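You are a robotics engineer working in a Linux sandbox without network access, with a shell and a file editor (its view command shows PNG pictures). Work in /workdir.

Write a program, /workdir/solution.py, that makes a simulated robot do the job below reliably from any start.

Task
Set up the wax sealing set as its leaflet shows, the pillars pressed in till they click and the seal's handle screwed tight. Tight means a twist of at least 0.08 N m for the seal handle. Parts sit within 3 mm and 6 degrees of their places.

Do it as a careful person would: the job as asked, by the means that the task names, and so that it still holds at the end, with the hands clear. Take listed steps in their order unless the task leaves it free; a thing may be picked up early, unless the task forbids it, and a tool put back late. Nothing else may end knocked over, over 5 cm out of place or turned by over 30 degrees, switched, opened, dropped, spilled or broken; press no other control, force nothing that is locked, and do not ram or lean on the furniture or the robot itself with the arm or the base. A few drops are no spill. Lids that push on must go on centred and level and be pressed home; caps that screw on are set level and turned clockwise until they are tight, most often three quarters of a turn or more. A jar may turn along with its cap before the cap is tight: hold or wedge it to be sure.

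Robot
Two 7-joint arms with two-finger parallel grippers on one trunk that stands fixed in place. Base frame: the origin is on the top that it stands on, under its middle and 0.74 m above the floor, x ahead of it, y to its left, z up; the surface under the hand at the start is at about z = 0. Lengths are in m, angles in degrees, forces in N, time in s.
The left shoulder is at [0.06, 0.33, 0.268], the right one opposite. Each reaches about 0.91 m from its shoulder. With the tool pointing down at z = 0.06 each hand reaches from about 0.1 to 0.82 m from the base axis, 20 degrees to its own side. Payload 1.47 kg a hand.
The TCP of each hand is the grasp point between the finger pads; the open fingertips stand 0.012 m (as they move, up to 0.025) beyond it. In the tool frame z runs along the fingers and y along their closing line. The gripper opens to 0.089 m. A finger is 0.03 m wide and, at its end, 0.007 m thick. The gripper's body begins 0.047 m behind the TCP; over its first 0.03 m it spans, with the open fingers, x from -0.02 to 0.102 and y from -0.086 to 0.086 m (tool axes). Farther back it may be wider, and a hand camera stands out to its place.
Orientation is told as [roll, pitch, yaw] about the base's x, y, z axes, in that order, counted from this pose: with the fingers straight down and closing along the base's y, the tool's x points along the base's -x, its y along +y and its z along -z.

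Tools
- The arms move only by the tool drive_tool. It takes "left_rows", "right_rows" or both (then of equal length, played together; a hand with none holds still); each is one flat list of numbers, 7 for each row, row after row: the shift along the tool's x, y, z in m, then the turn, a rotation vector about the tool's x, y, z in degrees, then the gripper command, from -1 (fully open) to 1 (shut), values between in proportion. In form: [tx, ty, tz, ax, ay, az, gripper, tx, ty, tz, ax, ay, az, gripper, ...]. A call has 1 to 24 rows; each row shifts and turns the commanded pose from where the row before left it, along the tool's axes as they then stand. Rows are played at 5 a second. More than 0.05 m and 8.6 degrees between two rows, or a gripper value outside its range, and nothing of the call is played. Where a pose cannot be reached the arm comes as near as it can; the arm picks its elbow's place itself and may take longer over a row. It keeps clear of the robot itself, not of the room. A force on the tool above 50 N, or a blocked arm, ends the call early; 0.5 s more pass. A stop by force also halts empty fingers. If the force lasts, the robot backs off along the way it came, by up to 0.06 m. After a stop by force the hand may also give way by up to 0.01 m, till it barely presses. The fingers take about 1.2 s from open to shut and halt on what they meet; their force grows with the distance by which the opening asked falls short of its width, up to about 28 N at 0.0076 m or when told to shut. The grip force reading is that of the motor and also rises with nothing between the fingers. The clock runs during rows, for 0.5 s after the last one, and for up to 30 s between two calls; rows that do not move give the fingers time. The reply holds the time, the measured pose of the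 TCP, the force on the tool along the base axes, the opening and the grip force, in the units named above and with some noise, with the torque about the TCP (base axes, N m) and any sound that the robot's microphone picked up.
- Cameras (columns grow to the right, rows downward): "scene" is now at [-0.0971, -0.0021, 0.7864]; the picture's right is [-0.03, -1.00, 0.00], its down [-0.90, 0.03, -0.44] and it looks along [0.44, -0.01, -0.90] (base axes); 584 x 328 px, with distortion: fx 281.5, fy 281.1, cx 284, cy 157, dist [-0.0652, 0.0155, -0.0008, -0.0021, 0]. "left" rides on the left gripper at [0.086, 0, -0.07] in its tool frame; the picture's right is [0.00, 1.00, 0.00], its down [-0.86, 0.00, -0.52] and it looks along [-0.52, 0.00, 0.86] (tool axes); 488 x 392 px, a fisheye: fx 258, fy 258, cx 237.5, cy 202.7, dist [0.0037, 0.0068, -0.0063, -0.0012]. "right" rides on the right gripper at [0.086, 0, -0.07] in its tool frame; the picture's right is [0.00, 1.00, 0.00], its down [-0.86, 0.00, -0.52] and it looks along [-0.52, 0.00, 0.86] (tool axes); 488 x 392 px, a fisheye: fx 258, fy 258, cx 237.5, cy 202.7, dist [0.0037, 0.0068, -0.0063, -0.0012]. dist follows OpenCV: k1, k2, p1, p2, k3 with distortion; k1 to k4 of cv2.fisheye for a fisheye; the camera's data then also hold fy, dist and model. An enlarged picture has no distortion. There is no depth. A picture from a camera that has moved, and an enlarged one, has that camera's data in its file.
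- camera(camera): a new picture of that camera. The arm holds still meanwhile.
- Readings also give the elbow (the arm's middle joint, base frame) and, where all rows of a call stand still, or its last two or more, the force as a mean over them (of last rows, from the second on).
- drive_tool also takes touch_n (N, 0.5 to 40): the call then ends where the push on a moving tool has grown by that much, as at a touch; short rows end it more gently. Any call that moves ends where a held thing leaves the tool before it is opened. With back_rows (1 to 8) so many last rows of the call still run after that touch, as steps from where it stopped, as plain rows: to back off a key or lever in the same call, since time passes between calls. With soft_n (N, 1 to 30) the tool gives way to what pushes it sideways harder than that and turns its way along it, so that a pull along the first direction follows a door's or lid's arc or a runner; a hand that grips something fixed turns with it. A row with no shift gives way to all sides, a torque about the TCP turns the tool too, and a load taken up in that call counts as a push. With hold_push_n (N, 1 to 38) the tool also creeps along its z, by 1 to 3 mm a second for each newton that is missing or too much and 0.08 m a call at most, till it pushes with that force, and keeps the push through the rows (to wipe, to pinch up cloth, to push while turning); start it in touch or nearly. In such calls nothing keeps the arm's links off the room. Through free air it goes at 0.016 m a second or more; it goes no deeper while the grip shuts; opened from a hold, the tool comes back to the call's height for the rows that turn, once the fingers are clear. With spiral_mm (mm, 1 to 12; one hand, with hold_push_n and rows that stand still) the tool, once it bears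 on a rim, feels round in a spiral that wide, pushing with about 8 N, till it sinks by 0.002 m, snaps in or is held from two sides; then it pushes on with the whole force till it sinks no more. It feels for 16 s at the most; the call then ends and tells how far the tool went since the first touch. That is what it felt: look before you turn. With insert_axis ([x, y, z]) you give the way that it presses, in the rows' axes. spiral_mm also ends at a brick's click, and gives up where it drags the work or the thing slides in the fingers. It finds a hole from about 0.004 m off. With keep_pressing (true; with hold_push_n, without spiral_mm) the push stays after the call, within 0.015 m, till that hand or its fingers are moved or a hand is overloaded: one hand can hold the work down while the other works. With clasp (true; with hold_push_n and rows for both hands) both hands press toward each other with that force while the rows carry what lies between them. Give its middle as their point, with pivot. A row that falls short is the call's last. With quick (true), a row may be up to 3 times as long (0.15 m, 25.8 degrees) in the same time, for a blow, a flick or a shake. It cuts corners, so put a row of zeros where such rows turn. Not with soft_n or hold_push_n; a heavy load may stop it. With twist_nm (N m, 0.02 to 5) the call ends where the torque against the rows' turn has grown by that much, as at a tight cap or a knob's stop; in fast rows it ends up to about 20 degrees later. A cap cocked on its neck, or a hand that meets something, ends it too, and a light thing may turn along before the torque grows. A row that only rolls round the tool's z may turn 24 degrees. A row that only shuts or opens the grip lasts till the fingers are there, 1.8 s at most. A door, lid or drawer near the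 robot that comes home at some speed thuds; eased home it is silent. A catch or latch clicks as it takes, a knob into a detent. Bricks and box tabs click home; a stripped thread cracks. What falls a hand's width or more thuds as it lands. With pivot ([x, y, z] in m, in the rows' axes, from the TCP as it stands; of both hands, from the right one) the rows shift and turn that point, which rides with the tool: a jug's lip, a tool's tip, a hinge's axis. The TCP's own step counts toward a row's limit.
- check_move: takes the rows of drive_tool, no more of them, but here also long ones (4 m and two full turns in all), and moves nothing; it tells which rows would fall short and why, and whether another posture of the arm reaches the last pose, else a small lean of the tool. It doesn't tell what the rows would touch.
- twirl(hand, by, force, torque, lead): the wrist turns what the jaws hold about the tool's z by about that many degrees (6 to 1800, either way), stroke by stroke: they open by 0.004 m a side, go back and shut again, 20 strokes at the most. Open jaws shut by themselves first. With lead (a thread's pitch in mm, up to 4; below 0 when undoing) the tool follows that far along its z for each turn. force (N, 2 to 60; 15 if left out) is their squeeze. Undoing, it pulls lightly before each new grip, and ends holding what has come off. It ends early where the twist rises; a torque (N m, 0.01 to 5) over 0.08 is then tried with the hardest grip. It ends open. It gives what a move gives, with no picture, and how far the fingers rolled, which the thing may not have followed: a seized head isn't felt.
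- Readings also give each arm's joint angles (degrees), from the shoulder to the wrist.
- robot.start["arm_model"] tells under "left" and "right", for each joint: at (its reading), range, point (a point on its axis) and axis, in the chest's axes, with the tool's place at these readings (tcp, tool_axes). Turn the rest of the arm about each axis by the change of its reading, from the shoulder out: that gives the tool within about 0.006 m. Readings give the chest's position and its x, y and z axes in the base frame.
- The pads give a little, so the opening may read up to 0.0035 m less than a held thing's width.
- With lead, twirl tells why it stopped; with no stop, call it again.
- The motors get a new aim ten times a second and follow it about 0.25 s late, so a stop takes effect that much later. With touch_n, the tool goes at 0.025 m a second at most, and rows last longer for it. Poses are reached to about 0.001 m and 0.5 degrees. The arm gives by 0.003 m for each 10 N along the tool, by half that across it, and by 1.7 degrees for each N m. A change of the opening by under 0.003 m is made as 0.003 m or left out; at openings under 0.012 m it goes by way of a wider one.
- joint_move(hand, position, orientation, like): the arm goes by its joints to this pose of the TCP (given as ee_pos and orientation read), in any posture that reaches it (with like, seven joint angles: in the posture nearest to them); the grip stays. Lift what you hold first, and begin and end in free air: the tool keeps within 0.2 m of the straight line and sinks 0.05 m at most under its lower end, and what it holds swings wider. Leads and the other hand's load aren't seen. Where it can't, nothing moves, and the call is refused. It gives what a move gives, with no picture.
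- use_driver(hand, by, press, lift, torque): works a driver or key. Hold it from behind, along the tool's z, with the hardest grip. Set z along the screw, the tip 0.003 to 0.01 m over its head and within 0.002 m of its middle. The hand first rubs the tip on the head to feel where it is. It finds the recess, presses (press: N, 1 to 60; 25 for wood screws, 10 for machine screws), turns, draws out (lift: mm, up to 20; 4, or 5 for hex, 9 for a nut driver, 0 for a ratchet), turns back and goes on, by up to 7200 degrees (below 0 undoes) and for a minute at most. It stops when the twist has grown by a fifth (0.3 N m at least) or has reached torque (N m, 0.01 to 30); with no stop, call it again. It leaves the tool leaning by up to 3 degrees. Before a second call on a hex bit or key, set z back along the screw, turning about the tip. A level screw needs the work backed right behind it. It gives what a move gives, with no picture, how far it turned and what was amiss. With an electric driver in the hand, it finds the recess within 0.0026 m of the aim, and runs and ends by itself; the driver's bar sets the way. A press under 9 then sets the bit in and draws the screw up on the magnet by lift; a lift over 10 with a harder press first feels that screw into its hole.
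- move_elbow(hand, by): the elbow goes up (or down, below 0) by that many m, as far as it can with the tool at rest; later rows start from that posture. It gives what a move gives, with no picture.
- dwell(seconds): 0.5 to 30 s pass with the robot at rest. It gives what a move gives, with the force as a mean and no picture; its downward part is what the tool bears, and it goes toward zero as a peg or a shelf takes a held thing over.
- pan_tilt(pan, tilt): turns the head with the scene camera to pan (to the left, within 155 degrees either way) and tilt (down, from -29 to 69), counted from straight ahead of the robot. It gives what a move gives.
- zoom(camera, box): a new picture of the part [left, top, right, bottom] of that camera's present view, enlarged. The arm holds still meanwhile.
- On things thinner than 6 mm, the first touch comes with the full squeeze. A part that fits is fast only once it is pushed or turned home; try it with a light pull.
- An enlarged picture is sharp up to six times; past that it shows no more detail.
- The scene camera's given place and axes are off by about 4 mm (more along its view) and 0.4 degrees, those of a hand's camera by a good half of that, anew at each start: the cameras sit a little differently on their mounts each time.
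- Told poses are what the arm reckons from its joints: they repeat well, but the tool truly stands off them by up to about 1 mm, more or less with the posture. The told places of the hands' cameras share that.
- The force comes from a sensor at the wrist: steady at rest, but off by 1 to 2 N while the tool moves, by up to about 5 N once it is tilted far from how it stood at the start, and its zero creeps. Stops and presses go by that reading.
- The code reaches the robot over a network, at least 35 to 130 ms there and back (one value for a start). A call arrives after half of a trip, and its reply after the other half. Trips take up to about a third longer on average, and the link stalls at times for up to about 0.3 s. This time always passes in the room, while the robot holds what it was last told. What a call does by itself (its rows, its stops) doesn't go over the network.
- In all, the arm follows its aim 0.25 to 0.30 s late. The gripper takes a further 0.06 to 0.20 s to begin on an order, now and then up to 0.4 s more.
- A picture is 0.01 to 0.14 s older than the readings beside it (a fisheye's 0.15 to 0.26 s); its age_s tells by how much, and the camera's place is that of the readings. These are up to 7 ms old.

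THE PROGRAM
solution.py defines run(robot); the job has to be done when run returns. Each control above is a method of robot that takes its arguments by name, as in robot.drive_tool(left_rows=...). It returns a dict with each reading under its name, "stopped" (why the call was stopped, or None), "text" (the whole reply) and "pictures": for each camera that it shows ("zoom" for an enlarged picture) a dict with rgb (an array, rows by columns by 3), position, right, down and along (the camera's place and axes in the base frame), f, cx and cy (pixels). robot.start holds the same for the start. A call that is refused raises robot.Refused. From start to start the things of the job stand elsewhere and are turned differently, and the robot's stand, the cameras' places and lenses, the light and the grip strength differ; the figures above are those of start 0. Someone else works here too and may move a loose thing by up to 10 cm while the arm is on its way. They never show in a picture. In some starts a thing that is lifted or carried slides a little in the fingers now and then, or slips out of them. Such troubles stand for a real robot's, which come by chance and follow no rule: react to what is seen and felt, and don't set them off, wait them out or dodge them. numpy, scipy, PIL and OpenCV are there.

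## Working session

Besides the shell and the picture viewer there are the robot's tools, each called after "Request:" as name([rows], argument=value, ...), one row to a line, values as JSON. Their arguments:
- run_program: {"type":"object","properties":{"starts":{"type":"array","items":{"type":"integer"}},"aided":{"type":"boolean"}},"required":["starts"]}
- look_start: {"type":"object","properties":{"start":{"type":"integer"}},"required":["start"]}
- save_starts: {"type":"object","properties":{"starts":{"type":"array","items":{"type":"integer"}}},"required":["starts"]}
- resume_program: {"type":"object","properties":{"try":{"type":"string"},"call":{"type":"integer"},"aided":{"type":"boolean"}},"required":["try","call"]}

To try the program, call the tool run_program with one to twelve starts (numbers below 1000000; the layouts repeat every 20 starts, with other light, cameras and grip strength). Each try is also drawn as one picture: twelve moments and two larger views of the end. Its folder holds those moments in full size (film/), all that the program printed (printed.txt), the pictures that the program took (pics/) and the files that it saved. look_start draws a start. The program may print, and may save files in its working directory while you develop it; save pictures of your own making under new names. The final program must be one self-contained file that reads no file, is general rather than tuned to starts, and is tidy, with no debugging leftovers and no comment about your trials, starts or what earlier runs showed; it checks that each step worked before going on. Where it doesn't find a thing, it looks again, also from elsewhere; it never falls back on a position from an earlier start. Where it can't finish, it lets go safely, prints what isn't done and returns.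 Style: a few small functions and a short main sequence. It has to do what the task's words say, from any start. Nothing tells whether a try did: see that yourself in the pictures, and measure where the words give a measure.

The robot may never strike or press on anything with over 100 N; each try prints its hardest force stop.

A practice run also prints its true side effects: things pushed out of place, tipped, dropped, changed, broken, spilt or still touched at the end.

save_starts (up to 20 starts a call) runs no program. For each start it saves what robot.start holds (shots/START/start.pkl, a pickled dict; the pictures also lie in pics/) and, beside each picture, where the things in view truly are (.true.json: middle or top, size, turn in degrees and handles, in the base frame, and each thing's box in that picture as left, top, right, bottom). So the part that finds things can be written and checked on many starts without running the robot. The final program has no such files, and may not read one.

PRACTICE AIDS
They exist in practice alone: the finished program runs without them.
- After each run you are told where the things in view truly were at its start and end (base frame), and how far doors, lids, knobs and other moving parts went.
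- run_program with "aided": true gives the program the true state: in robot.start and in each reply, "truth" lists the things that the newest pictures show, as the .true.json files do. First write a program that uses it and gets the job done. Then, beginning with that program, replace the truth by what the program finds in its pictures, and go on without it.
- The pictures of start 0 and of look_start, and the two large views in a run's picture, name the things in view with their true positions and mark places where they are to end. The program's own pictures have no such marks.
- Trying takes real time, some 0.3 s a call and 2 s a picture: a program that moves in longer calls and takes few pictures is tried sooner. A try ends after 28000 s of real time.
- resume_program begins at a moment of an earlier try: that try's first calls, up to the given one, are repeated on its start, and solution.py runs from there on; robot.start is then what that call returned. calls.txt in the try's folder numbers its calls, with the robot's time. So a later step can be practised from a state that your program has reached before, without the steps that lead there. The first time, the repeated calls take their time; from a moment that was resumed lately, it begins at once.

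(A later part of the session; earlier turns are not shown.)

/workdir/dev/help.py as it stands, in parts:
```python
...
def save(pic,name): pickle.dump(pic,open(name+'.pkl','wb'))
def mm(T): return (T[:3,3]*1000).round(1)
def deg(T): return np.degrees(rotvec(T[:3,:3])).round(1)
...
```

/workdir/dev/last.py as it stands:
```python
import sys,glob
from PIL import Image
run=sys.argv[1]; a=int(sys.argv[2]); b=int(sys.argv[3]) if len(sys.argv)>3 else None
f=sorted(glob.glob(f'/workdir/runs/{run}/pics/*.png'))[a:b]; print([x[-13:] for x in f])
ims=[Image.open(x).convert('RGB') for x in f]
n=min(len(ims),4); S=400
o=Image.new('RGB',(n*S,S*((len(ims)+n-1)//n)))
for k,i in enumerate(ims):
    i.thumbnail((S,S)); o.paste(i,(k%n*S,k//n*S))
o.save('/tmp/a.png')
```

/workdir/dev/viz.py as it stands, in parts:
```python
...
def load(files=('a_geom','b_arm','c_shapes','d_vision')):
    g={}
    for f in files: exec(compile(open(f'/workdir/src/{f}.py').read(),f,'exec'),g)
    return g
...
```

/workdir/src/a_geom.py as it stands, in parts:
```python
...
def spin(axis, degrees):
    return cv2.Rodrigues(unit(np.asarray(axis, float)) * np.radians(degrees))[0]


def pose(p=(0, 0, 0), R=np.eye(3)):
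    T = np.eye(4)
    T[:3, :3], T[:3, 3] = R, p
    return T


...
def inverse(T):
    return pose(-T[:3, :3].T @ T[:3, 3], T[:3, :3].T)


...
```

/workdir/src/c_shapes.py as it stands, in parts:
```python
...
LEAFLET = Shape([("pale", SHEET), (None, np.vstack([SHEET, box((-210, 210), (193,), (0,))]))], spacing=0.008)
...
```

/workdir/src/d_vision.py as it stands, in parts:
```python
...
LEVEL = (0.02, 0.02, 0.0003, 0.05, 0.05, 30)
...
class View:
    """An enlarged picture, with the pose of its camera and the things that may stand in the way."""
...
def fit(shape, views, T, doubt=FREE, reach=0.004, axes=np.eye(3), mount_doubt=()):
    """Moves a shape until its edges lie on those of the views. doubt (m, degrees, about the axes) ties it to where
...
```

```bash
cd /workdir; cat > dev/lg.sh <<'EOF'
#!/bin/bash
# compact log
grep -v "gripped\|CHECKPOINT\|HEARD.*snap\|STOP.*it sank\|STOP twirl" /workdir/runs/$1/log.txt | sed 's/  */ /g; s/\[ /[/g; s/ \]/]/g; s/stopped in row [0-9]* //' | cut -c1-${2:-130} | awk '{ if ($2=="fit"||$2=="TROUBLE"||$2=="bearings") printf "\n%s", $0; else {$1=""; printf " |%s", $0} }'; echo
EOF
chmod +x dev/lg.sh; dev/lg.sh 023_start9 500| head -24;  dev/lg.sh 023_start1 | tail -n +3
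```

```text
[41] bearings {'table': (0, 0, 0, 0), 'trunk': (0, 0, 0, 0), 'board': (244, -124, 0, -90), 'leaflet': (415, -89, 0, -91), 'holders': (244, -124, 0, -90), 'slate foot': (297, -146, 8, 66), 'stove plate': (197, 107, 9, 90), 'tea light': (98, -177, 5, 34), 'spoon': (374, -279, -3, -91), 'handle': (250, -457, 1, -126), 'die': (194, -322, 6, -78), 'pillar 1': (296, 52, 5, 63), 'pillar 2': (291, 8, 21, 56), 'pillar 3': (300, 144, 3, 39), 'pillar 4': (294, 98, 11, 66)}
[47] fit tea light [109.9 -172.6 4.8] 15.7 0.63 | == tea light seat [-65.4 161. -18.2] [-15.8 10.1 115.3] False | plan left False [-8.1 -2.2 29.8] [53.2 7. -156.9] 0.056 [229.3 -18.7 8.] | last look [-0.3 -0.2 -0.1] 0.04 1.0
[51] TROUBLE putting in the tea light the tea light is no longer where it was
[62] fit tea light [95.2 -159.5 26.1] 34.4 0.0
[81] fit tea light [45.7 -134.1 0.6] 0.0 0.61 | == tea light seat [-55.8 235.3 -22.4] [0. 0. 85.5] False | plan left False [-4.5 -2.6 29.7] [9.8 -36.6 28.9] 0.056 [229.3 -18.7 8.] | last look [1.1 1.9 0.] 0.7 1.0 | hold [-3.4 -1.9 -0.] 0.61 slid [-0.1 0.2 -0.8] [0.2 -0.3 0.] 0.71 | touch [0.5 0.2 -0.2] [0.3 0.3 -1.]
[107] fit tea light [229.3 -21.4 8.7] 0.0 0.77 | == tea light seat [120.9 112. -14.3] [0. 0. -59.9] False | plan left True [-0. 0. 31.2] [0. 0. 180.] 0.056 [283.7 -177. 23.] | last look [0.2 0.3 0.] 0.58 1.0 | hold [0.2 -0.3 -0.] 0.67 slid [-0. -0.4 -0.2] [-0. -0. -0.] 0.7 | foot [-0.9 -0.4 -0.] 0.87 1.0 | touch [-0.2 -0.3 0.8] [0.2 0.3 -0.2]
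[131] fit tea light [283.3 -178.5 23.] 0.0 0.84 | == tea light seat [-0.6 0.2 -0.] [-0. 0. -63.7] True
[137] fit pillar 1 [303.4 55.5 13.6] 0.0 0.73 | == pillar 1 seat [254. 93.8 -8.5] [0. 0. 132.2] False | plan right True [0. -0. 59.] [0. 0. -15.] 0.03 [288.4 -214.9 22.] | last look [-1.3 -0.3 -0.] 0.81 1.0 | hold [1.7 -0.4 0.] 0.7 slid [0.7 -0.1 1.5] [-0.3 -1.3 -0.] 0.72 | foot [1.2 -0.1 -0.] 0.88 1.0 | touch [-0.6 0.1 0.2] [-0.6 0.1 0.9]
[168] fit pillar 1 [288.8 -213.8 20.8] 0.0 0.74 | == pillar 1 seat [0. -0. -1.2] [0. 0. 109.6] True | pressed 9 [-4. -2.3 28.1] [0.4 1.3 1.5] True
[191] fit pillar 2 [303.8 10.8 14.2] 0.0 0.77 | == pillar 2 seat [211.8 38.2 -7.8] [0. 0. 26.7] False | plan left True [0. 0. 59.] [0. 0. 90.] 0.03 [254. -198.6 22.] | last look [-0.5 -0.4 -0.] 0.8 1.0 | hold [-0.3 0.9 0.] 0.51 slid [-0.5 0.6 0.4] [1.1 -0. -0.] 0.65 | foot [-1.2 -0.2 -0.] 0.8 1.0 | touch [0.2 -0.1 4.1] [0.2 1. -1.5] | spiral [0.9 -0.2 -0.2] (left hand): it sank and bears again, or is held from
[222] fit pillar 2 [253.2 -199.5 20.7] 0.0 0.67 | == pillar 2 seat [0.1 0.8 -1.3] [-0. 0. -17.1] True | pressed 9 [-0.2 1.7 17.4] [-0.1 0.2 1.3] True
[243] fit pillar 3 [303.6 145.2 14.2] 0.0 0.78 | == pillar 3 seat [272.5 129.3 -7.9] [0. 0. 55.9] False | plan right True [0. 0. 59.] [0. 0. 60.] 0.03 [314.2 -156.3 22.] | last look [-0.1 -1.1 -0.] 0.83 1.0 | hold [0.2 1. 0.] 0.71 slid [0. 0.8 0.5] [1.1 -0.6 0.] 0.77 | foot [1. 0.5 0.] 0.89 1.0 | touch [0.2 0.2 -0.4] [-0.1 -0.3 0.8]
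[273] fit pillar 3 [314. -154.9 20.6] 0.0 0.78 | == pillar 3 seat [0.3 0.1 -1.5] [0. 0. 108.4] True | pressed 8 [-1.8 -1.1 22.] [0.2 0.7 1.5] True
[296] fit pillar 4 [303.8 101.2 13.4] 0.0 0.78 | == pillar 4 seat [230.7 74.4 -8.7] [0. 0. -6.] False | plan left True [-0. 0. 59.] [0. 0. 120.] 0.03 [279.2 -139.9 22.] | last look [-1.2 -0.2 -0.] 0.82 1.0 | hold [-0.5 0.1 -0.] 0.53 slid [-0.6 0.1 0.] [0.5 0.3 0.] 0.61 | foot [-1.1 -0.4 -0.] 0.81 1.0 | touch [0.2 0.4 3.7] [-0.2 0.7 -0.4] | spiral [0.1 1.1 -1.5] (left hand): it sank and bears again, or is held from
[328] fit pillar 4 [278.6 -140.9 21.5] 0.0 0.7 | == pillar 4 seat [0.1 0.5 -0.5] [0. 0. 122.1] True | pressed 13 [-0.8 2.4 28.] [-0.2 0.4 1.6] True
[357] fit stove plate [203.8 110.2 15.8] 0.0 0.76 | == stove plate seat [232.3 188.4 -60.7] [-0. 0. -156.8] False | plan right True [-0. 0. 15.7] [0. 0. 0.] 0.074 [283.8 -178.1 76.4] | last look [-0.4 -0. 0.] 0.85 1.0 | hold [0.3 -0.4 0.] 0.76 slid [0. -0.4 0.2] [0. -0.2 0.] 0.82 | foot [1. 0.5 -0.] 0.81 1.0 | touch [-0.7 0.1 5.5] [-0.1 -0.4 0.1] | spiral [5.1 -1.4 -1.4] None
[385] fit stove plate [280.4 -181.3 75.9] 0.0 0.79
[390] fit slate foot [294.6 -150.2 7.1] 0.0 0.72 | == stove plate seat [-0.2 -0.2 0.4] [0. 0. -0.9] True
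[397] fit spoon [368.2 -279.2 5.5] 42.8 0.7 | == spoon seat [52.4 120.9 -67.8] [-43.1 -3. 22.8] False
[406] fit spoon [368.2 -279.1 4.5] 42.5 0.72 | == spoon seat [52.3 120.7 -68.7] [-42.7 -3.3 22.3] False
[413] fit spoon [368.3 -279.1 5.4] 42.7 0.74 | == spoon seat [52.3 120.9 -67.9] [-42.9 -3.6 22.3] False
[421] fit spoon [368.5 -279. 5.4] 42.6 0.72 | == spoon seat [52.1 121. -67.8] [-42.8 -2.9 22.3] False
[427] fit spoon [368.4 -279.2 5.5] 42.6 0.72 | == spoon seat [52.3 121. -67.8] [-42.7 -3.9 22.3] False
[45] fit tea light [208.1 -1.8 8.7] 0.0 0.78 | == tea light seat [58.4 108.1 -14.2] [-0. -0. 76.4] False | plan left True [-0. -0. 31.2] [0. 0. 15.] 0.056 [308.2 -73.1 23.] | last look [0.5 0.7 -0.] 0.66 1.0 | hold [0.1 -0.3 0.] 0.67 slid [-0.3 -0.2 -1.1] [-0.6 2.4 -0.] 0.61 | foot [-0.3 -0.1 -0.] 0.91 1.0 | touch [-0.2 0.1 0.8] [0. 0.6 1.]
[75] fit tea light [308.3 -73.6 23.8] 0.0 0.97 | == tea light seat [-0.2 -0.4 0.8] [-0. -0. 81.5] True
[81] fit pillar 1 [306.6 134.2 14.4] 0.0 0.81 | == pillar 1 seat [237.6 47.8 -7.5] [0. -0. 82.6] False | plan right True [0. 0. 59.] [0. 0. 15.] 0.03 [322.5 -107.6 22.] | last look [-0.3 -0.7 -0.] 0.86 1.0 | hold [0.9 -0.2 0.] 0.65 slid [0.7 -0.3 0.4] [0.3 -1.1 0.] 0.69 | foot [0.3 0.3 -0.] 0.88 1.0 | touch [-0.8 -0.4 5.] [-0.6 0.7 -1.] | spiral [3.3 1. -2.6] (right hand): it sank and bears again, or is held fro
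[112] fit pillar 1 [320.1 -108. 20.1] 0.0 0.71
[118] fit slate foot [311.3 -39.8 8.1] 0.0 0.85 | == pillar 1 seat [-0.2 0.5 -2.1] [-0. -0. 100.7] True
[122] fit pillar 2 [306.5 179.6 14.3] 0.0 0.76 | == pillar 2 seat [282.4 17.4 -7.8] [-0. -0. 97.3] False | plan left True [-0. 0. 59.] [0. 0. 0.] 0.03 [283. -102.3 22.1] | last look [0.4 0.3 -0.] 0.86 1.0 | hold [0.8 -0.2 0.] 0.69 slid [0.5 -0.1 0.6] [-0. -0.9 0.] 0.73 | foot [-0.8 0. -0.] 0.84 1.0 | touch [0.2 0.6 4.2] [-0.4 0.6 0.2] | spiral [0.4 -0.2 -0.9] (left hand): it sank and bears again, or is held from
[152] fit pillar 2 [282.4 -102.8 21.6] 0.0 0.73 | == pillar 2 seat [0.1 -0.2 -0.5] [-0. -0. 164.1] True | pressed 10 [-1.7 2.1 22.9] [-0.3 0.5 1.2] True
[178] fit pillar 3 [305.4 224.3 14.2] 0.0 0.83 | == pillar 3 seat [262.8 65.5 -7.9] [0. -0. 80.1] False | plan left True [0. 0. 59.] [0. 0. 15.] 0.03 [329.6 -45.4 22.1] | last look [0.1 0.2 -0.] 0.87 1.0 | hold [1. -0. 0.] 0.71 slid [0.9 -0. 0.6] [0.4 -1.5 -0.] 0.78 | foot [0.2 0.3 -0.] 0.89 1.0 | touch [-0.6 -0.6 4.9] [-0.7 0.5 0.6] | spiral [3.2 0.3 -1.3] (left hand): it sank and bears again, or is held from
[205] fit pillar 3 [329.3 -45.3 22.] 0.0 0.77 | == pillar 3 seat [-0.1 0. -0.1] [0. -0. 87.9] True | pressed 7 [-1.5 0.7 16.1] [-0.4 0.2 1.4] True
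[224] fit pillar 4 [307.1 89.3 14.7] 0.0 0.74 | == pillar 4 seat [129.5 4.7 -7.4] [0. -0. -34.] False | plan left True [-0. 0. 59.] [0. 0. -45.] 0.03 [291.8 -39.4 22.1] | last look [-0.1 0.1 -0.] 0.81 1.0 | hold [-0.1 -0.6 -0.] 0.69 slid [0. -0.7 -0.2] [-0.6 -0.6 0.] 0.75 | foot [-0.2 0. 0.] 0.9 1.0 | touch [0.2 0.1 4.5] [-0.3 0.1 -0.3] | spiral [0.4 -1.4 -0.6] (left hand): it sank and bears again, or is held from
[250] fit pillar 4 [291.6 -39.4 21.3] 0.0 0.78 | == pillar 4 seat [0.1 0.1 -0.8] [0. 0. 36.] True | pressed 7 [-2.2 1.2 17.5] [-0.4 0.3 1.4] True
[271] fit stove plate [206.5 187. 16.1] 0.0 0.6 | == stove plate seat [242.8 138. -60.4] [-0. -0. 9.9] False
[280] fit stove plate [205.9 187. 15.7] 0.0 0.8 | == stove plate seat [242.7 138.6 -60.8] [-0. -0. 9.9] False | plan right True [-0.5 0. 18.8] [-11.8 0. 179.6] 0.074 [305.6 -74.1 76.5] | last look [-0.1 -0.3 0.] 0.83 1.0 | hold [0.4 -0.4 0.] 0.84 slid [0. -0.4 -0.5] [0. 0.4 -0.] 0.82 | foot [0.3 -0.1 -0.] 0.89 1.0 | touch [0.8 -0.3 -0.7] [-1.1 0.5 0.]
[303] fit stove plate [306.6 -73.6 76.1] 0.0 0.7 | == stove plate seat [0.3 -0.5 -0.5] [-0. -0. 0.1] True
[312] fit spoon [310.8 -205.6 11.6] 4.0 0.78 | == spoon seat [129.7 23.7 -62.7] [-3.8 -1.2 9.3] False | plan right True [74.2 0. 28.] [0. 0. 0.] 0.03 [306. -73.8 74.3] | last look [-0.2 -0.1 -0.] 0.79 1.0 | hold [-0.3 0. -0.] 0.76 slid [-0.2 0.1 0.8] [0. 0.6 0.] 0.83 | foot [0. 0.4 0.] 0.29 0.31 | touch [0.1 0.6 0.4] [-0.7 0.9 -1.1]
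[336] fit spoon [307. -74.3 72.8] 0.0 0.82 | == spoon seat [0.4 1.4 -1.6] [-0. 0. -0.2] True
[346] fit die [163.6 -288.6 7.6] 0.0 0.59 | == die seat [-325.1 109.4 -16.5] [0. -0. -23.2] False | plan left False [6.2 -0. 31.3] [46.6 -0. 173.9] 0.042 [203. -2.2 8.] | last look [-1.3 -0.4 0.] 0.72 1.0 | hold [-0. 0.1 0.] 0.76 slid [-0.1 0.1 0.2] [-0. 0.5 -0.] 0.81 | touch [-0.2 -0.2 -0.3] [-0.2 0.4 0.1]
[368] fit die [206. -2.6 8.7] 3.2 0.62 | == die seat [-36. 108.9 -15.4] [-1.6 3.2 97.8] False | plan left True [0. 0.2 31.5] [-0. -0. -90.] 0.042 [318.9 17.3 24.1] | last look [0. -0.2 0.] 0.67 1.0 | hold [-0.1 -0. -0.] 0.74 slid [-0.1 -0.3 0.1] [-1.6 -0. -0.] 0.78 | foot [0. -0. 0.] 0.89 1.0 | touch [0.3 -0.2 1.4] [-0.5 0.7 0.5]
[390] fit die [320. 16.2 24.9] 3.6 0.8 | == die seat [-1. -0.6 0.8] [-0.9 3.4 0.3] True
[397] fit handle [274.8 -330.7 17.9] 96.1 0.71 | == handle seat [-350.7 -9.3 -24.3] [132.4 3.5 -119.1] False | plan right False [-18.8 0. 53.4] [-90. 0. 155.9] 0.042 [217.3 43. 8.] | last look [0.1 -0.3 -0.8] 0.75 1.0 | hold [-1.2 -0.1 -0.] 0.59 slid [0.5 -0.2 -8.3] [-0. -0.9 0.] 0.54 | touch [-0.3 0.1 -1.4] [-0.8 1. -0.2]
[426] fit handle [217.4 43.6 9.] 0.0 0.78 | == handle seat [10.3 105. -33.1] [0. -0. -144.8] False | plan right True [0. -0. 65.] [0. 0. -30.] 0.042 [319.5 17.2 42.1] | last look [-0.3 0.3 -0.] 0.75 1.0 | hold [-0.4 -0.3 0.] 0.48 slid [0.1 -0.7 -0.7] [-0.4 -0.7 0.] 0.54 | foot [0.2 -0.6 -0.] 0.87 1.0 | touch [-0.6 0.3 1.1] [-1.1 1.5 -0.3] | twirl None 1000.0 7 [0.3187 0.017 0.1047] [-0.8 1.7 -0.8] | twirl the twist at the wrist rose to the torque asked for 444.0 5 [0.3191 0.0171 0.1028] [-0.8 1.4 -1.1] | twirl the twist at the wrist rose to the torque asked for 1.0 2 [0.319 0.0174 0.1029] [-1.3 1.6 -1.1]
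[452] fit handle [320. 17.7 38.9] 0.0 0.68 | == handle seat [0.3 -0.3 -3.3] [-0. -0. 139.9] True
[457] fit spoon [306.6 -74.1 73.5] 0.0 0.87 | == spoon seat [0.5 0.4 -0.8] [-0. 0. 0.1] True
```

```bash
cd /workdir; dev/lg.sh 023_start2 | tail -n +12; dev/lg.sh 023_start12 | tail -n +3 | cut -c1-600 | grep -v "^\[[0-9]*\] fit pillar"; grep CHECKP runs/023_start12/log.txt; python3 -c "
import json;d=json.load(open('shots/9/pics/000_scene.true.json'));print(json.dumps(d)[:1500])"; ls shots dev
```

```text
[225] fit pillar 3 [314.4 29. 22.] 0.0 0.63 | == pillar 3 seat [-0.2 0.3 -0.1] [0. 0. -103.] True | pressed 8 [-1.8 0.7 20.5] [0.6 -0.4 1.3] True
[249] fit pillar 4 [355.2 296.6 14.7] 0.0 0.7 | == pillar 4 seat [144.7 -266.4 -7.3] [-0. -0. 54.] False | plan left True [-0. 0. 59.] [0. 0. -15.] 0.03 [289.4 0.7 22.1] | last look [-0.2 0.4 -0.] 0.87 1.0 | hold [1. -0.3 -0.] 0.69 slid [0.6 -0.2 0.7] [-0.3 -1.2 -0.] 0.74 | foot [0.1 0.2 0.] 0.89 1.0 | touch [0.5 0.5 -0.1] [0. 0.5 0.4]
[278] fit pillar 4 [289.4 0.3 21.4] 0.0 0.79 | == pillar 4 seat [-0.3 0.2 -0.6] [-0. -0. 109.1] True | pressed 5 [-1. 1.4 11.9] [-0.2 0.5 1.3] True
[298] fit stove plate [254.8 261.2 16.] 0.0 0.84 | == stove plate seat [229. -154.9 -60.4] [-0. 0. 131.3] False
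[309] fit stove plate [254.7 259.6 15.9] 0.0 0.82 | == stove plate seat [228. -153.6 -60.5] [-0. -0. 131.2] False
[320] fit stove plate [255.4 259.4 16.] 0.0 0.7 | == stove plate seat [227.4 -153.9 -60.4] [-0. -0. 131.] False | plan right True [0.5 0. 18.8] [0. 7.5 0.] 0.074 [325.8 -6. 76.5] | last look [-0.8 0.1 -0.] 0.81 1.0 | hold [-1. 0.5 0.] 0.64 slid [0.1 0.1 -1.2] [-0. -1.5 -0.] 0.6 | foot [-0.6 0.5 -0.] 0.33 0.38 | touch [0.2 -0.1 -0.7] [0.1 0.6 1.3]
[342] fit stove plate [326.2 -5.7 76.1] 0.0 0.65 | == stove plate seat [0.6 -1. -0.4] [-0. -0. 0.] True
[348] fit spoon [309.6 -158.9 7.9] 6.3 0.71 | == spoon seat [87.7 -125.4 -66.4] [-2.8 5.6 -5.1] False | plan right True [71.5 0. 34.9] [0. -7.5 0.] 0.03 [325.9 -6.8 74.3] | last look [-0.2 0.8 0.] 0.76 1.0 | hold [-0.1 0.3 -0.] 0.71 slid [0.1 0.3 0.4] [0. -1. -0.] 0.83 | foot [0. 0. -0.] 0.01 0.24
[360] TROUBLE putting in the spoon the slate foot is no longer where it was
[373] fit spoon [313.2 -156.8 9.4] 15.9 0.67
[378] fit slate foot [300.7 16.1 7.6] 0.0 0.8 | == spoon seat [89.2 -121.9 -64.5] [15.2 4.5 -4.2] False | plan right True [73. 5.2 32.3] [-15. 0. 0.] 0.03 [326.2 -6.3 73.8] | last look [-0.5 0.4 -0.2] 0.81 1.0 | hold [-0.6 0.4 0.] 0.82 slid [-0. 0.2 -0.8] [-0. -0.2 -0.] 0.65 | foot [0.3 0.3 -0.] 0.3 0.33 | touch [-0. 0.4 1.5] [0.3 0.1 0.2]
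[402] fit spoon [326.9 -6.7 72.6] 3.1 0.86 | == spoon seat [1.1 0.3 -1.3] [-3. -0.5 -0.1] True
[410] fit die [308.8 -305.5 5.8] 59.6 0.27
[421] fit die [310.8 -298.2 3.8] 20.9 0.69 | == die seat [-272.4 230. -19.9] [-28.5 6.3 155.3] False | plan right True [-3.9 0. 31.5] [0. 0. 180.] 0.042 [256.5 54.2 23.6] | last look [-0.3 -0.5 -0.1] 0.75 1.0 | hold [0.3 -0.1 -0.] 0.76 slid [-0.5 -0. -0.7] [-0. 2.5 0.] 0.78 | foot [-0.3 0.6 0.] 0.29 0.37 | touch [0. 0.5 0.5] [0.5 0.2 1.4]
[446] fit die [257.1 54.3 23.7] 0.0 0.78 | == die seat [-0.1 -0.8 0.] [0. -0. -180.] True
[455] fit handle [249.8 -215. 15.8] 82.4 0.72 | == handle seat [-172.4 206.3 -25.8] [-6.4 82.2 7.8] False | plan left False [-15. 0. 51.5] [-0. -90. -0.] 0.042 [297. -93.6 15.5] | last look [0. 0.5 0.2] 0.71 1.0 | hold [-0.1 0.1 -0.4] 0.65 slid [0.7 0.1 -0.] [-0. -0.7 0.] 0.65 | touch [-0.5 0. 0.3] [0.3 -0.3 0.1]
[477] fit handle [297. -94.4 15.9] 82.7 0.71 | == handle seat [-128.2 84.5 -25.7] [-30. 78.8 34.3] False | plan left False [-14.9 0. 51.9] [0. -82.5 0.] 0.042 [297. -93.6 15.5] | last look [0. -0. 0.1] 0.73 1.0 | hold [0. -0.2 0.3] 0.63 slid [-0.5 -0.2 0.1] [-0. -0.2 0.] 0.66 | touch [-0.5 0.4 0.4] [0.2 -0.8 0.]
[498] fit handle [296.9 -91.9 15.2] 82.6 0.73 | == handle seat [-126.5 82.8 -26.4] [-28.4 79.1 32.5] False | plan left False [-14.9 0. 51.9] [-118.7 0. 135.3] 0.042 [231.5 -93.6 15.5] | last look [-0.1 -0.1 -0.6] 0.72 1.0 | hold [0. 0. 0.2] 0.75 slid [-0. 0. -0.] [-0. 0.8 0.] 0.74 | touch [0.2 0.6 0.1] [0.3 -0.7 0.5]
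[524] fit handle [233.2 -92.9 15.5] 82.3 0.7 | == handle seat [-79.3 125.6 -26.2] [95.4 35.9 -109.3] False | plan right False [-19.9 -5.3 59.2] [73.5 9.7 -149.1] 0.034 [264.3 -93.6 8.] | last look [0.3 -0.7 2.4] 0.74 1.0 | hold [-0.3 -0.6 -0.] 0.68 slid [0.2 -0.7 -1.7] [0.1 -0.2 -0.] 0.81 | touch [-0.6 -0.4 1.6] [1.2 0. 0.7]
[558] fit handle [263.3 -94.8 8.2] 0.0 0.76 | == handle seat [-103.2 107.1 -33.4] [-0. 0. 39.8] False | plan right True [-0. 0. 65.] [0. 0. 0.] 0.042 [256.5 53.8 41.6] | last look [-1. 0.2 -0.] 0.73 1.0 | hold [-0.3 0.7 0.] 0.53 slid [0.1 0.7 -0.6] [0. -0.1 -0.] 0.57 | foot [-0.2 -0.6 -0.] 0.84 1.0 | touch [-0.1 0.4 0.8] [0.4 -0.4 1.2] | twirl None 990.0 7 [0.2563 0.0546 0.1036] [0.9 0.3 0.6] | twirl the twist at the wrist rose to the torque asked for 446.0 5 [0.2566 0.0551 0.1031] [1.1 0.1 0.6] | twirl the twist at the wrist rose to the torque asked for 8.0 2 [0.2565 0.0558 0.1028] [0.9 0.3 0.5]
[592] fit handle [256.3 54.6 37.8] 0.0 0.72 | == handle seat [0.9 -0.1 -3.8] [-0. 0. 12.3] True
[596] fit spoon [326.1 -6.2 73.2] 0.0 0.78 | == spoon seat [-0.3 0.1 -0.7] [0. 0. -0.7] True
[55] fit tea light [402.1 226.3 0.7] 0.0 0.78 | == tea light seat [-33.6 347.2 -22.3] [-0. 0. -56.2] False | plan left True [-0. 0. 31.2] [0. 0. 180.] 0.056 [226.1 -74.9 23.] | last look [-0. -0.2 -0.] 0.85 1.0 | hold [0. -0.1 -0.] 0.85 slid [-0. -0.1 -0.2] [0. -0.3 0.] 0.87 | foot [-1.6 -1.2 -0.] 0.84 1.0 | touch [-0.8 0.2 -0.3] [-0.1 0.1 0.8]
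[80] fit tea light [224.8 -74.6 23.6] 0.0 0.86 | == tea light seat [0.3 0.5 0.6] [-0. 0. -162.8] True
[300] fit stove plate [204.7 160.5 16.3] 0.0 0.75 | == stove plate seat [-154.9 178.3 -60.1] [0. 0. 126.4] False | plan right True [0. -0. 22.7] [0. 0. 180.] 0.074 [224.2 -74.9 76.4] | last look [-0.2 -0.1 0.] 0.83 1.0 | hold [1.7 -0. -0.] 0.81 slid [-0.1 0.2 -2.] [0. 1.3 -0.] 0.59 | foot [1.7 1. -0.] 0.79 0.97 | touch [-1.1 0.4 3.6] [-1. 0.5 0.1] | spiral [-1.7 -0.2 -2.6] (right hand): it sank and bears again, or is held fro
[331] fit stove plate [224.6 -75.2 75.6] 0.0 0.69 | == stove plate seat [-1.2 -0.8 -0.8] [0. 0. -0.1] True
[338] fit spoon [305.6 -234.2 12.5] 0.0 0.85 | == spoon seat [-157.6 82.1 -61.7] [-0. -0. 126.] False | plan left True [72.9 0. 28.2] [0. -15. 0.] 0.03 [226. -75.3 74.2] | last look [0.5 -1.5 0.] 0.83 1.0 | hold [-0.9 -0. -0.] 0.79 slid [0.1 -0.1 -1.7] [0. -0.8 -0.] 0.6 | foot [0. 0. 0.] 0.0 0.0 | touch [-0.1 0.5 0.3] [-0.2 0.2 0.]
[369] fit spoon [226. -75.5 73.5] 0.0 0.91 | == spoon seat [-0.1 0.2 -0.7] [-0. -0. -0.3] True
[376] fit die [236.4 -388.8 7.1] 45.7 0.65 | == die seat [100.2 -247.9 -17.] [13.8 44.3 -33.4] False | plan right False [-11.1 0. 29.3] [-23.5 0. 178.5] 0.042 [229. 60.4 8.] | last look [-1. 0.3 -1.] 0.79 1.0 | hold [-0.3 -0. 0.] 0.53 slid [0.3 -0.1 0.8] [0. -1.6 -0.] 0.57 | touch [0.3 -0.5 0.2] [0. 0.4 0.3]
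[402] fit die [230.6 59.9 8.] 0.0 0.64 | == die seat [-167.6 112.2 -16.] [0. 0. 95.6] False | plan right True [-0. -0. 31.5] [0. 0. 90.] 0.042 [300.5 -129.2 24.] | last look [-0.1 0.5 0.] 0.72 1.0 | hold [0.2 0.1 0.] 0.78 slid [0.2 -0.4 0.3] [-1.8 -0. -0.] 0.85 | foot [0. -0.2 0.] 0.54 0.64 | touch [0.7 0.4 -0.3] [-0.2 -0.1 0.5]
[428] fit die [301.3 -129.3 24.1] 0.0 0.77 | == die seat [0.6 0.4 0.] [0. 0. 89.8] True
[439] fit handle [151.5 -281. 15.2] 82.5 0.7 | == handle seat [-32.3 -210.2 -26.9] [-69.9 59.8 80.3] False | plan left False [-15.3 0. 57.2] [0. -37.5 0.] 0.042 [229. 60.4 8.] | last look [-0.2 0.8 -1.8] 0.71 1.0 | hold [1.2 0.3 0.] 0.7 slid [-0.4 0.3 0.7] [0. 0.7 -0.] 0.81 | touch [0.3 0.3 0.3] [-0.6 0. 0.7]
[468] fit handle [230.6 60.7 8.6] 0.0 0.7 | == handle seat [-167.8 113.3 -33.3] [0. 0. 60.6] False | plan right True [0. 0. 65.] [-0. -0. -120.] 0.042 [300.5 -129.3 42.] | last look [0. 0.2 -0.] 0.72 1.0 | hold [0.3 0.8 -0.] 0.59 slid [0. 0.4 -1.1] [0.5 -0.3 0.] 0.59 | foot [0.2 0. -0.] 0.87 1.0 | touch [-0.4 0.6 0.2] [-0.1 -0.1 0.7] | twirl None 1060.0 7 [0.2995 -0.1292 0.102] [-0.1 -0.1 0.1] | twirl the twist at the wrist rose to the torque asked for 383.0 5 [0.2997 -0.129 0.1005] [-0.2 -0.2 -0.1] | twirl the twist at the wrist rose to the torque asked for 1.0 2 [0.2994 -0.1288 0.1003] [-0.1
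[498] fit handle [300.7 -129.2 38.6] 0.0 0.67 | == handle seat [-0.1 0.2 -3.5] [0. 0. 12.9] True
[505] fit spoon [226.2 -75.5 73.3] 0.0 0.89 | == spoon seat [-0.1 -0.1 -0.9] [-0. -0. -0.4] True
[49] CHECKPOINT tea light 79.4 cpu 12
[80] CHECKPOINT pillar 1 134.0 cpu 18
[132] CHECKPOINT pillar 2 216.1 cpu 22
[180] CHECKPOINT pillar 3 289.8 cpu 27
[235] CHECKPOINT pillar 4 389.4 cpu 32
[284] CHECKPOINT stove plate 467.8 cpu 37
[331] CHECKPOINT spoon 547.6 cpu 45
[369] CHECKPOINT die 628.0 cpu 62
[428] CHECKPOINT handle 733.1 cpu 74
{"time_s": 0.0, "things": [{"name": "slate foot", "centre": [0.297, -0.146, 0.018], "size": [0.176, 0.09, 0.02], "yaw": 67.0, "tilt": 0, "foot_top_z": [0.008, 0.028], "box": [266, 122, 333, 162]}, {"name": "tea light", "centre": [0.108, -0.172, 0.012], "size": [0.038, 0.038, 0.016], "yaw": 127.0, "tilt": 14, "foot_top_z": [-0.002, 0.027], "box": [319, 195, 334, 210]}, {"name": "stove plate", "centre": [0.204, 0.11, 0.02], "size": [0.084, 0.056, 0.008], "yaw": -90.0, "tilt": 0, "foot_top_z": [0.016, 0.024], "box": [197, 177, 232, 204]}, {"name": "melting spoon", "centre": [0.372, -0.319, 0.009], "size": [0.116, 0.037, 0.019], "yaw": -93.0, "tilt": 43, "foot_top_z": [-0.016, 0.034], "box": [331, 106, 368, 116]}, {"name": "seal die", "centre": [0.202, -0.318, 0.02], "size": [0.024, 0.024, 0.023], "yaw": 99.0, "tilt": 0, "foot_top_z": [0.008, 0.031], "box": [361, 153, 374, 165]}, {"name": "brass pillar", "centre": [0.304, 0.146, 0.046], "size": [0.012, 0.012, 0.062], "yaw": -90.0, "tilt": 0, "foot_top_z": [0.015, 0.077], "box": [189, 149, 199, 161]}, {"name": "brass pillar", "centre": [0.304, 0.101, 0.046], "size": [0.012, 0.012, 0.062], "yaw": -90.0, "tilt": 0, "foot_top_z": [0.015, 0.077], "box": [206, 146, 215, 158]}, {"name": "brass pillar", "centre":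 [0.304, 0.056, 0.046], "size": [0.012, 0.012, 0.062], "yaw": -90.0, "tilt": 0, "foot_top_z": [0.015, 0.077], "box": [223, 143, 231, 154]}, {"name": "brass pillar", "centre": [0.304, 0.011, 0.046], "size": [0.012, 0.012, 0.062], 
dev:
base.py
build.sh
col.py
col2.py
col3.py
collect.py
collect2.py
help.py
last.py
lg.sh
m.png
m1.py
m2.png
m2.py
mont.py
none.py
rig0.py
shp.py
shp2.py
sol_018.py
t1.py
t2.py
t3.py
t4.py
t5.py
t6.py
t7.py
t8.py
viz.py
x.py

shots:
0
1
10
11
12
13
14
15
16
17
18
19
2
3
4
5
6
7
8
9
```

```bash
cd /workdir; ls runs/023_start9/pics/*.png | tail -22 | head -6; python3 dev/last.py 023_start9 -8 -4; cp /tmp/a.png /tmp/b.png; grep -n zoom runs/023_start2/calls.txt | awk '$1~/:3[456][0-9]$/' | head -20; ls runs/023_start2/pics/*.png | awk -F/ '{print NR, $NF}' | sed -n 45,60p | tr '\n' ' '; grep -c zoom runs/023_start2/calls.txt; grep zoom runs/023_start2/calls.txt | awk '{print NR, $1}' | sed -n 48,60p | tr '\n' ','; ls runs/023_start2/pics/*.png | head -5
```

```text
runs/023_start9/pics/426_zoom.png
runs/023_start9/pics/429_zoom.png
runs/023_start9/pics/431_zoom.png
runs/023_start9/pics/434_zoom.png
runs/023_start9/pics/437_zoom.png
runs/023_start9/pics/442_zoom.png
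['/478_zoom.png', '/480_zoom.png', '/487_zoom.png', '/490_zoom.png']
340:340 609.4 s zoom
342:342 613.1 s zoom
346:346 621.6 s zoom
348:348 625.3 s zoom
351:351 638.4 s zoom
359:359 651.7 s zoom
360:360 652.3 s zoom
45 209_zoom.png 46 212_zoom.png 47 227_zoom.png 48 229_zoom.png 49 233_zoom.png 50 244_zoom.png 51 245_zoom.png 52 257_zoom.png 53 259_zoom.png 54 279_zoom.png 55 285_zoom.png 56 288_zoom.png 57 301_zoom.png 58 302_zoom.png 59 312_zoom.png 60 316_zoom.png 119
48 223,49 225,50 243,51 249,52 252,53 264,54 265,55 275,56 278,57 296,58 298,59 307,60 309,runs/023_start2/pics/000_left.png
runs/023_start2/pics/000_right.png
runs/023_start2/pics/000_scene.png
runs/023_start2/pics/009_scene.png
runs/023_start2/pics/010_zoom.png
```

View /tmp/b.png

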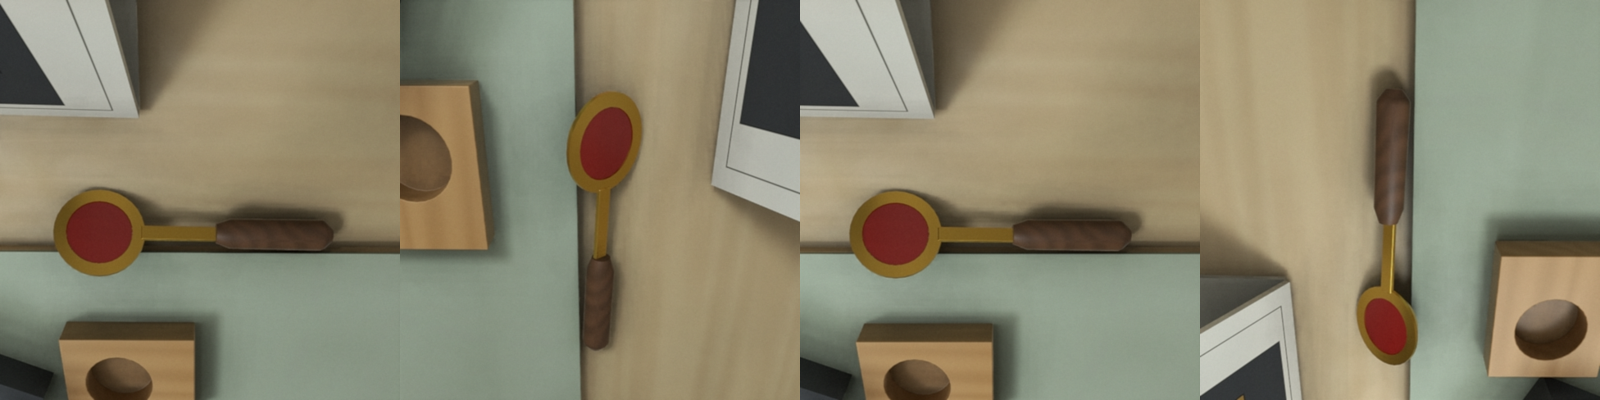

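```bash
cd /workdir; for r in 020_start0 023_start1 023_start2 023_start9 023_start12; do grep -o "'board': [^']*'leaflet': [^']*" runs/$r/log.txt; s=${r#*start}; python3 -c "
import json;d=json.load(open('shots/$s/pics/000_scene.true.json'))
print([(t['centre'],t['yaw'],t['size']) for t in d['things'] if 'leaflet' in t['name']])"; done; python3 -c "
from PIL import Image
ims=[Image.open(f'/workdir/runs/{r}/pics/010_zoom.png').convert('RGB') for r in ('018_start0','020_start0')]
ims+=[Image.open('/workdir/runs/023_start2/pics/'+n).convert('RGB') for n in sorted(__import__('os').listdir('/workdir/runs/023_start2/pics')) if n.endswith('png')][69:71]
o=Image.new('RGB',(1200,900))
for k,i in enumerate(ims): i.thumbnail((600,450)); o.paste(i,(k%2*600,k//2*450))
o.save('/tmp/a.png')"
```

```text
'board': array([ 2.91e+02,  4.70e+00, -1.00e-01]), 'leaflet': array([464.7, 116.9,  -0. ]), 
[([0.558, 0.049, 0.133], -89.0, [0.42, 0.193, 0.265])]
'board': (249, -46, 0, -89), 'leaflet': (450, 37, 0, -99), 
[([0.513, 0.015, 0.133], -88.0, [0.42, 0.193, 0.265])]
'board': (295, 26, 0, -90), 'leaflet': (464, 34, 0, -102), 
[([0.534, 0.008, 0.133], -92.0, [0.42, 0.193, 0.265])]
'board': (244, -124, 0, -90), 'leaflet': (415, -89, 0, -91), 
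[([0.519, -0.089, 0.133], -91.0, [0.42, 0.193, 0.265])]
'board': (245, -74, 0, -90), 'leaflet': (429, -62, 0, -107), 
[([0.498, -0.062, 0.133], -88.0, [0.42, 0.193, 0.265])]
```

View /tmp/a.png

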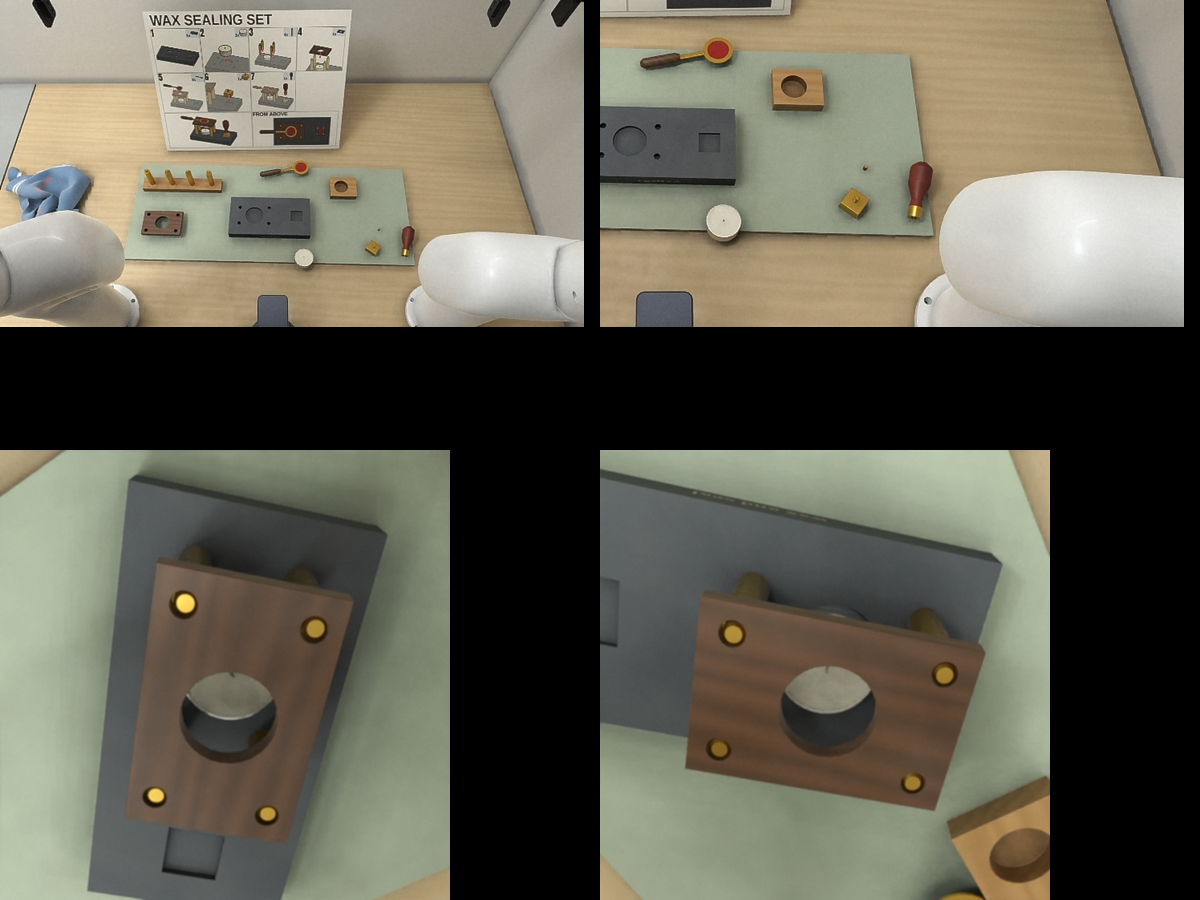

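```bash
cd /workdir; cat runs/023_start2/pics/010_zoom.json; ls runs/023_start2/pics | head -12; cat > dev/off.py <<'EOF'
import sys,json,pickle,glob,time,numpy as np
sys.path.insert(0,'/workdir')
import solution as S
from solution import *
from PIL import Image
S.note=lambda *a:None
def pic(path):
    d=json.load(open(path[:-4]+'.json')); d={k:(np.array(v) if isinstance(v,list) else v) for k,v in d.items()}
    d['rgb']=np.array(Image.open(path).convert('RGB')); return d
def truths(s):
    out={}
    for f in glob.glob(f'/workdir/shots/{s%20}/pics/*.true.json'):
        for t in json.load(open(f))['things']: out[t['name'],tuple(t['centre'])]=t
    return list(out.values())
def tr(s,name): return [t for t in truths(s) if name in t['name']]
EOF
python3 - <<'EOF'
import sys; sys.path.insert(0,'/workdir/dev')
from off import *
for s in range(20):
    b,l=tr(s,'board')[0],tr(s,'leaflet')[0]
    print(s,b['centre'][:2],b['yaw'],(np.array(l['centre'])-b['centre'])[:2].round(3),l['yaw']-b['yaw'],end=' | ')
EOF
```

```text
{"position": [-0.0987, 0.0001, 0.7849], "right": [0.0016, -1.0, 0.0], "down": [-0.9057, -0.0015, -0.4239], "along": [0.4239, 0.0007, -0.9057], "f": 387.9, "cx": 274.1, "cy": 223.7, "age_s": 0.036}000_left.json
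000_left.png
000_right.json
000_right.png
000_scene.json
000_scene.png
009_scene.json
009_scene.png
010_zoom.json
010_zoom.png
011_zoom.json
011_zoom.png
0 [0.29, 0.006] -92.0 [0.268 0.043] 3.0 | 1 [0.249, -0.047] -89.0 [0.264 0.062] 1.0 | 2 [0.294, 0.026] -90.0 [ 0.24  -0.018] -2.0 | 3 [0.244, -0.024] -90.0 [ 0.259 -0.085] 3.0 | 4 [0.294, 0.026] -90.0 [ 0.245 -0.084] -3.0 | 5 [0.294, 0.076] -90.0 [ 0.254 -0.013] 0.0 | 6 [0.284, 0.018] -90.0 [ 0.264 -0.06 ] -4.0 | 7 [0.295, -0.032] -89.0 [0.242 0.053] -2.0 | 8 [0.344, -0.024] -90.0 [ 0.247 -0.025] 0.0 | 9 [0.244, -0.124] -90.0 [0.275 0.035] -1.0 | 10 [0.346, -0.039] -88.0 [0.263 0.062] 1.0 | 11 [0.249, -0.092] -91.0 [ 0.256 -0.018] 0.0 | 12 [0.244, -0.074] -90.0 [0.254 0.012] 2.0 | 13 [0.244, 0.076] -90.0 [0.251 0.02 ] -3.0 | 14 [0.294, -0.124] -90.0 [ 0.24 -0.05] -2.0 | 15 [0.3, 0.02] -89.0 [ 0.266 -0.01 ] 0.0 | 16 [0.245, 0.053] -90.0 [0.263 0.015] -1.0 | 17 [0.344, -0.074] -90.0 [0.248 0.12 ] -2.0 | 18 [0.29, -0.005] -93.0 [0.27  0.055] 0.0 | 19 [0.29, -0.081] -89.0 [0.27  0.052] -3.0 | 
```

```bash
cd /workdir; cat > dev/t9.py <<'EOF'
import sys; sys.path.insert(0,'/workdir/dev')
from off import *
for r in sorted(glob.glob('/workdir/runs/02[03]_start*')):
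    s=int(r.split('start')[1]); f=sorted(glob.glob(r+'/pics/*zoom.png'))[0]
    v=View(pic(f),np.eye(4),np.ones(3),[])
    b,l=tr(s,'board')[0],tr(s,'leaflet')[0]
    B=pose((*b['centre'][:2],0),spin(Z,b['yaw']))
    Lt=pose((*l['centre'][:2],0),spin(Z,l['yaw']))@pose((0,-0.0965,0))
    t0=time.time()
    starts=[B@pose((x,y,0)) for x in np.arange(-0.2,0.21,0.025) for y in np.arange(0.12,0.25,0.025)]
    res=sorted([fit(LEAFLET,[v],T,LEVEL,0.02) for T in starts],key=lambda r:-r[1])
    print(s,round(time.time()-t0,1),'true fit',[ (S.mm(inverse(Lt)@T),round(sc,2)) for T,sc in [fit(LEAFLET,[v],Lt,LEVEL,0.01)]])
    for T,sc in res[:4]+res[10:11]: print('    ',S.mm(inverse(Lt)@T),S.deg(inverse(Lt)@T)[2],round(sc,2))
EOF
python3 dev/t9.py
```

```text
0 1.4 true fit [(array([-3.7,  4.7, -0. ]), np.float64(0.56))]
     [-6.7  8.4  0. ] -0.1 0.83
     [-6.7  8.4  0. ] -0.1 0.83
     [-6.7  8.3  0. ] -0.1 0.82
     [-6.7  8.3  0. ] -0.1 0.82
     [101.9   8.1   0. ] -0.1 0.52
1 1.6 true fit [(array([-2.6,  3.5,  0. ]), np.float64(0.58))]
     [-5.5  6.9  0.1] -0.1 0.78
     [-5.4  6.9  0.1] -0.1 0.78
     [-5.5  6.9  0.1] -0.1 0.78
     [-5.4  6.9  0.1] -0.1 0.78
     [1.026e+02 6.800e+00 1.000e-01] -0.1 0.51
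12 1.5 true fit [(array([-8.4,  5.1,  0.1]), np.float64(0.82))]
     [-8.5  5.2  0.1] -0.5 0.83
     [-8.5  5.2  0.1] -0.5 0.83
     [-8.5  5.1  0.1] -0.5 0.83
     [-8.5  5.1  0.1] -0.5 0.83
     [-61.9   5.6   0.1] -0.5 0.51
2 1.5 true fit [(array([ 0.5,  6.9, -0. ]), np.float64(0.55))]
     [-2.6 10.8  0. ] 0.3 0.83
     [-2.6 10.8  0. ] 0.3 0.83
     [-2.6 10.8  0. ] 0.3 0.83
     [-2.6 10.8  0. ] 0.3 0.83
     [105.7  11.4   0. ] 0.3 0.53
9 1.6 true fit [(array([ 4. , -7.6,  0. ]), np.float64(0.83))]
     [ 4.  -7.6  0. ] 0.1 0.84
     [ 4.1 -7.6  0. ] 0.1 0.84
     [ 4.  -7.6  0. ] 0.1 0.83
     [ 4.1 -7.6  0. ] 0.1 0.83
     [-63.   -7.7   0.1] 0.1 0.52
```

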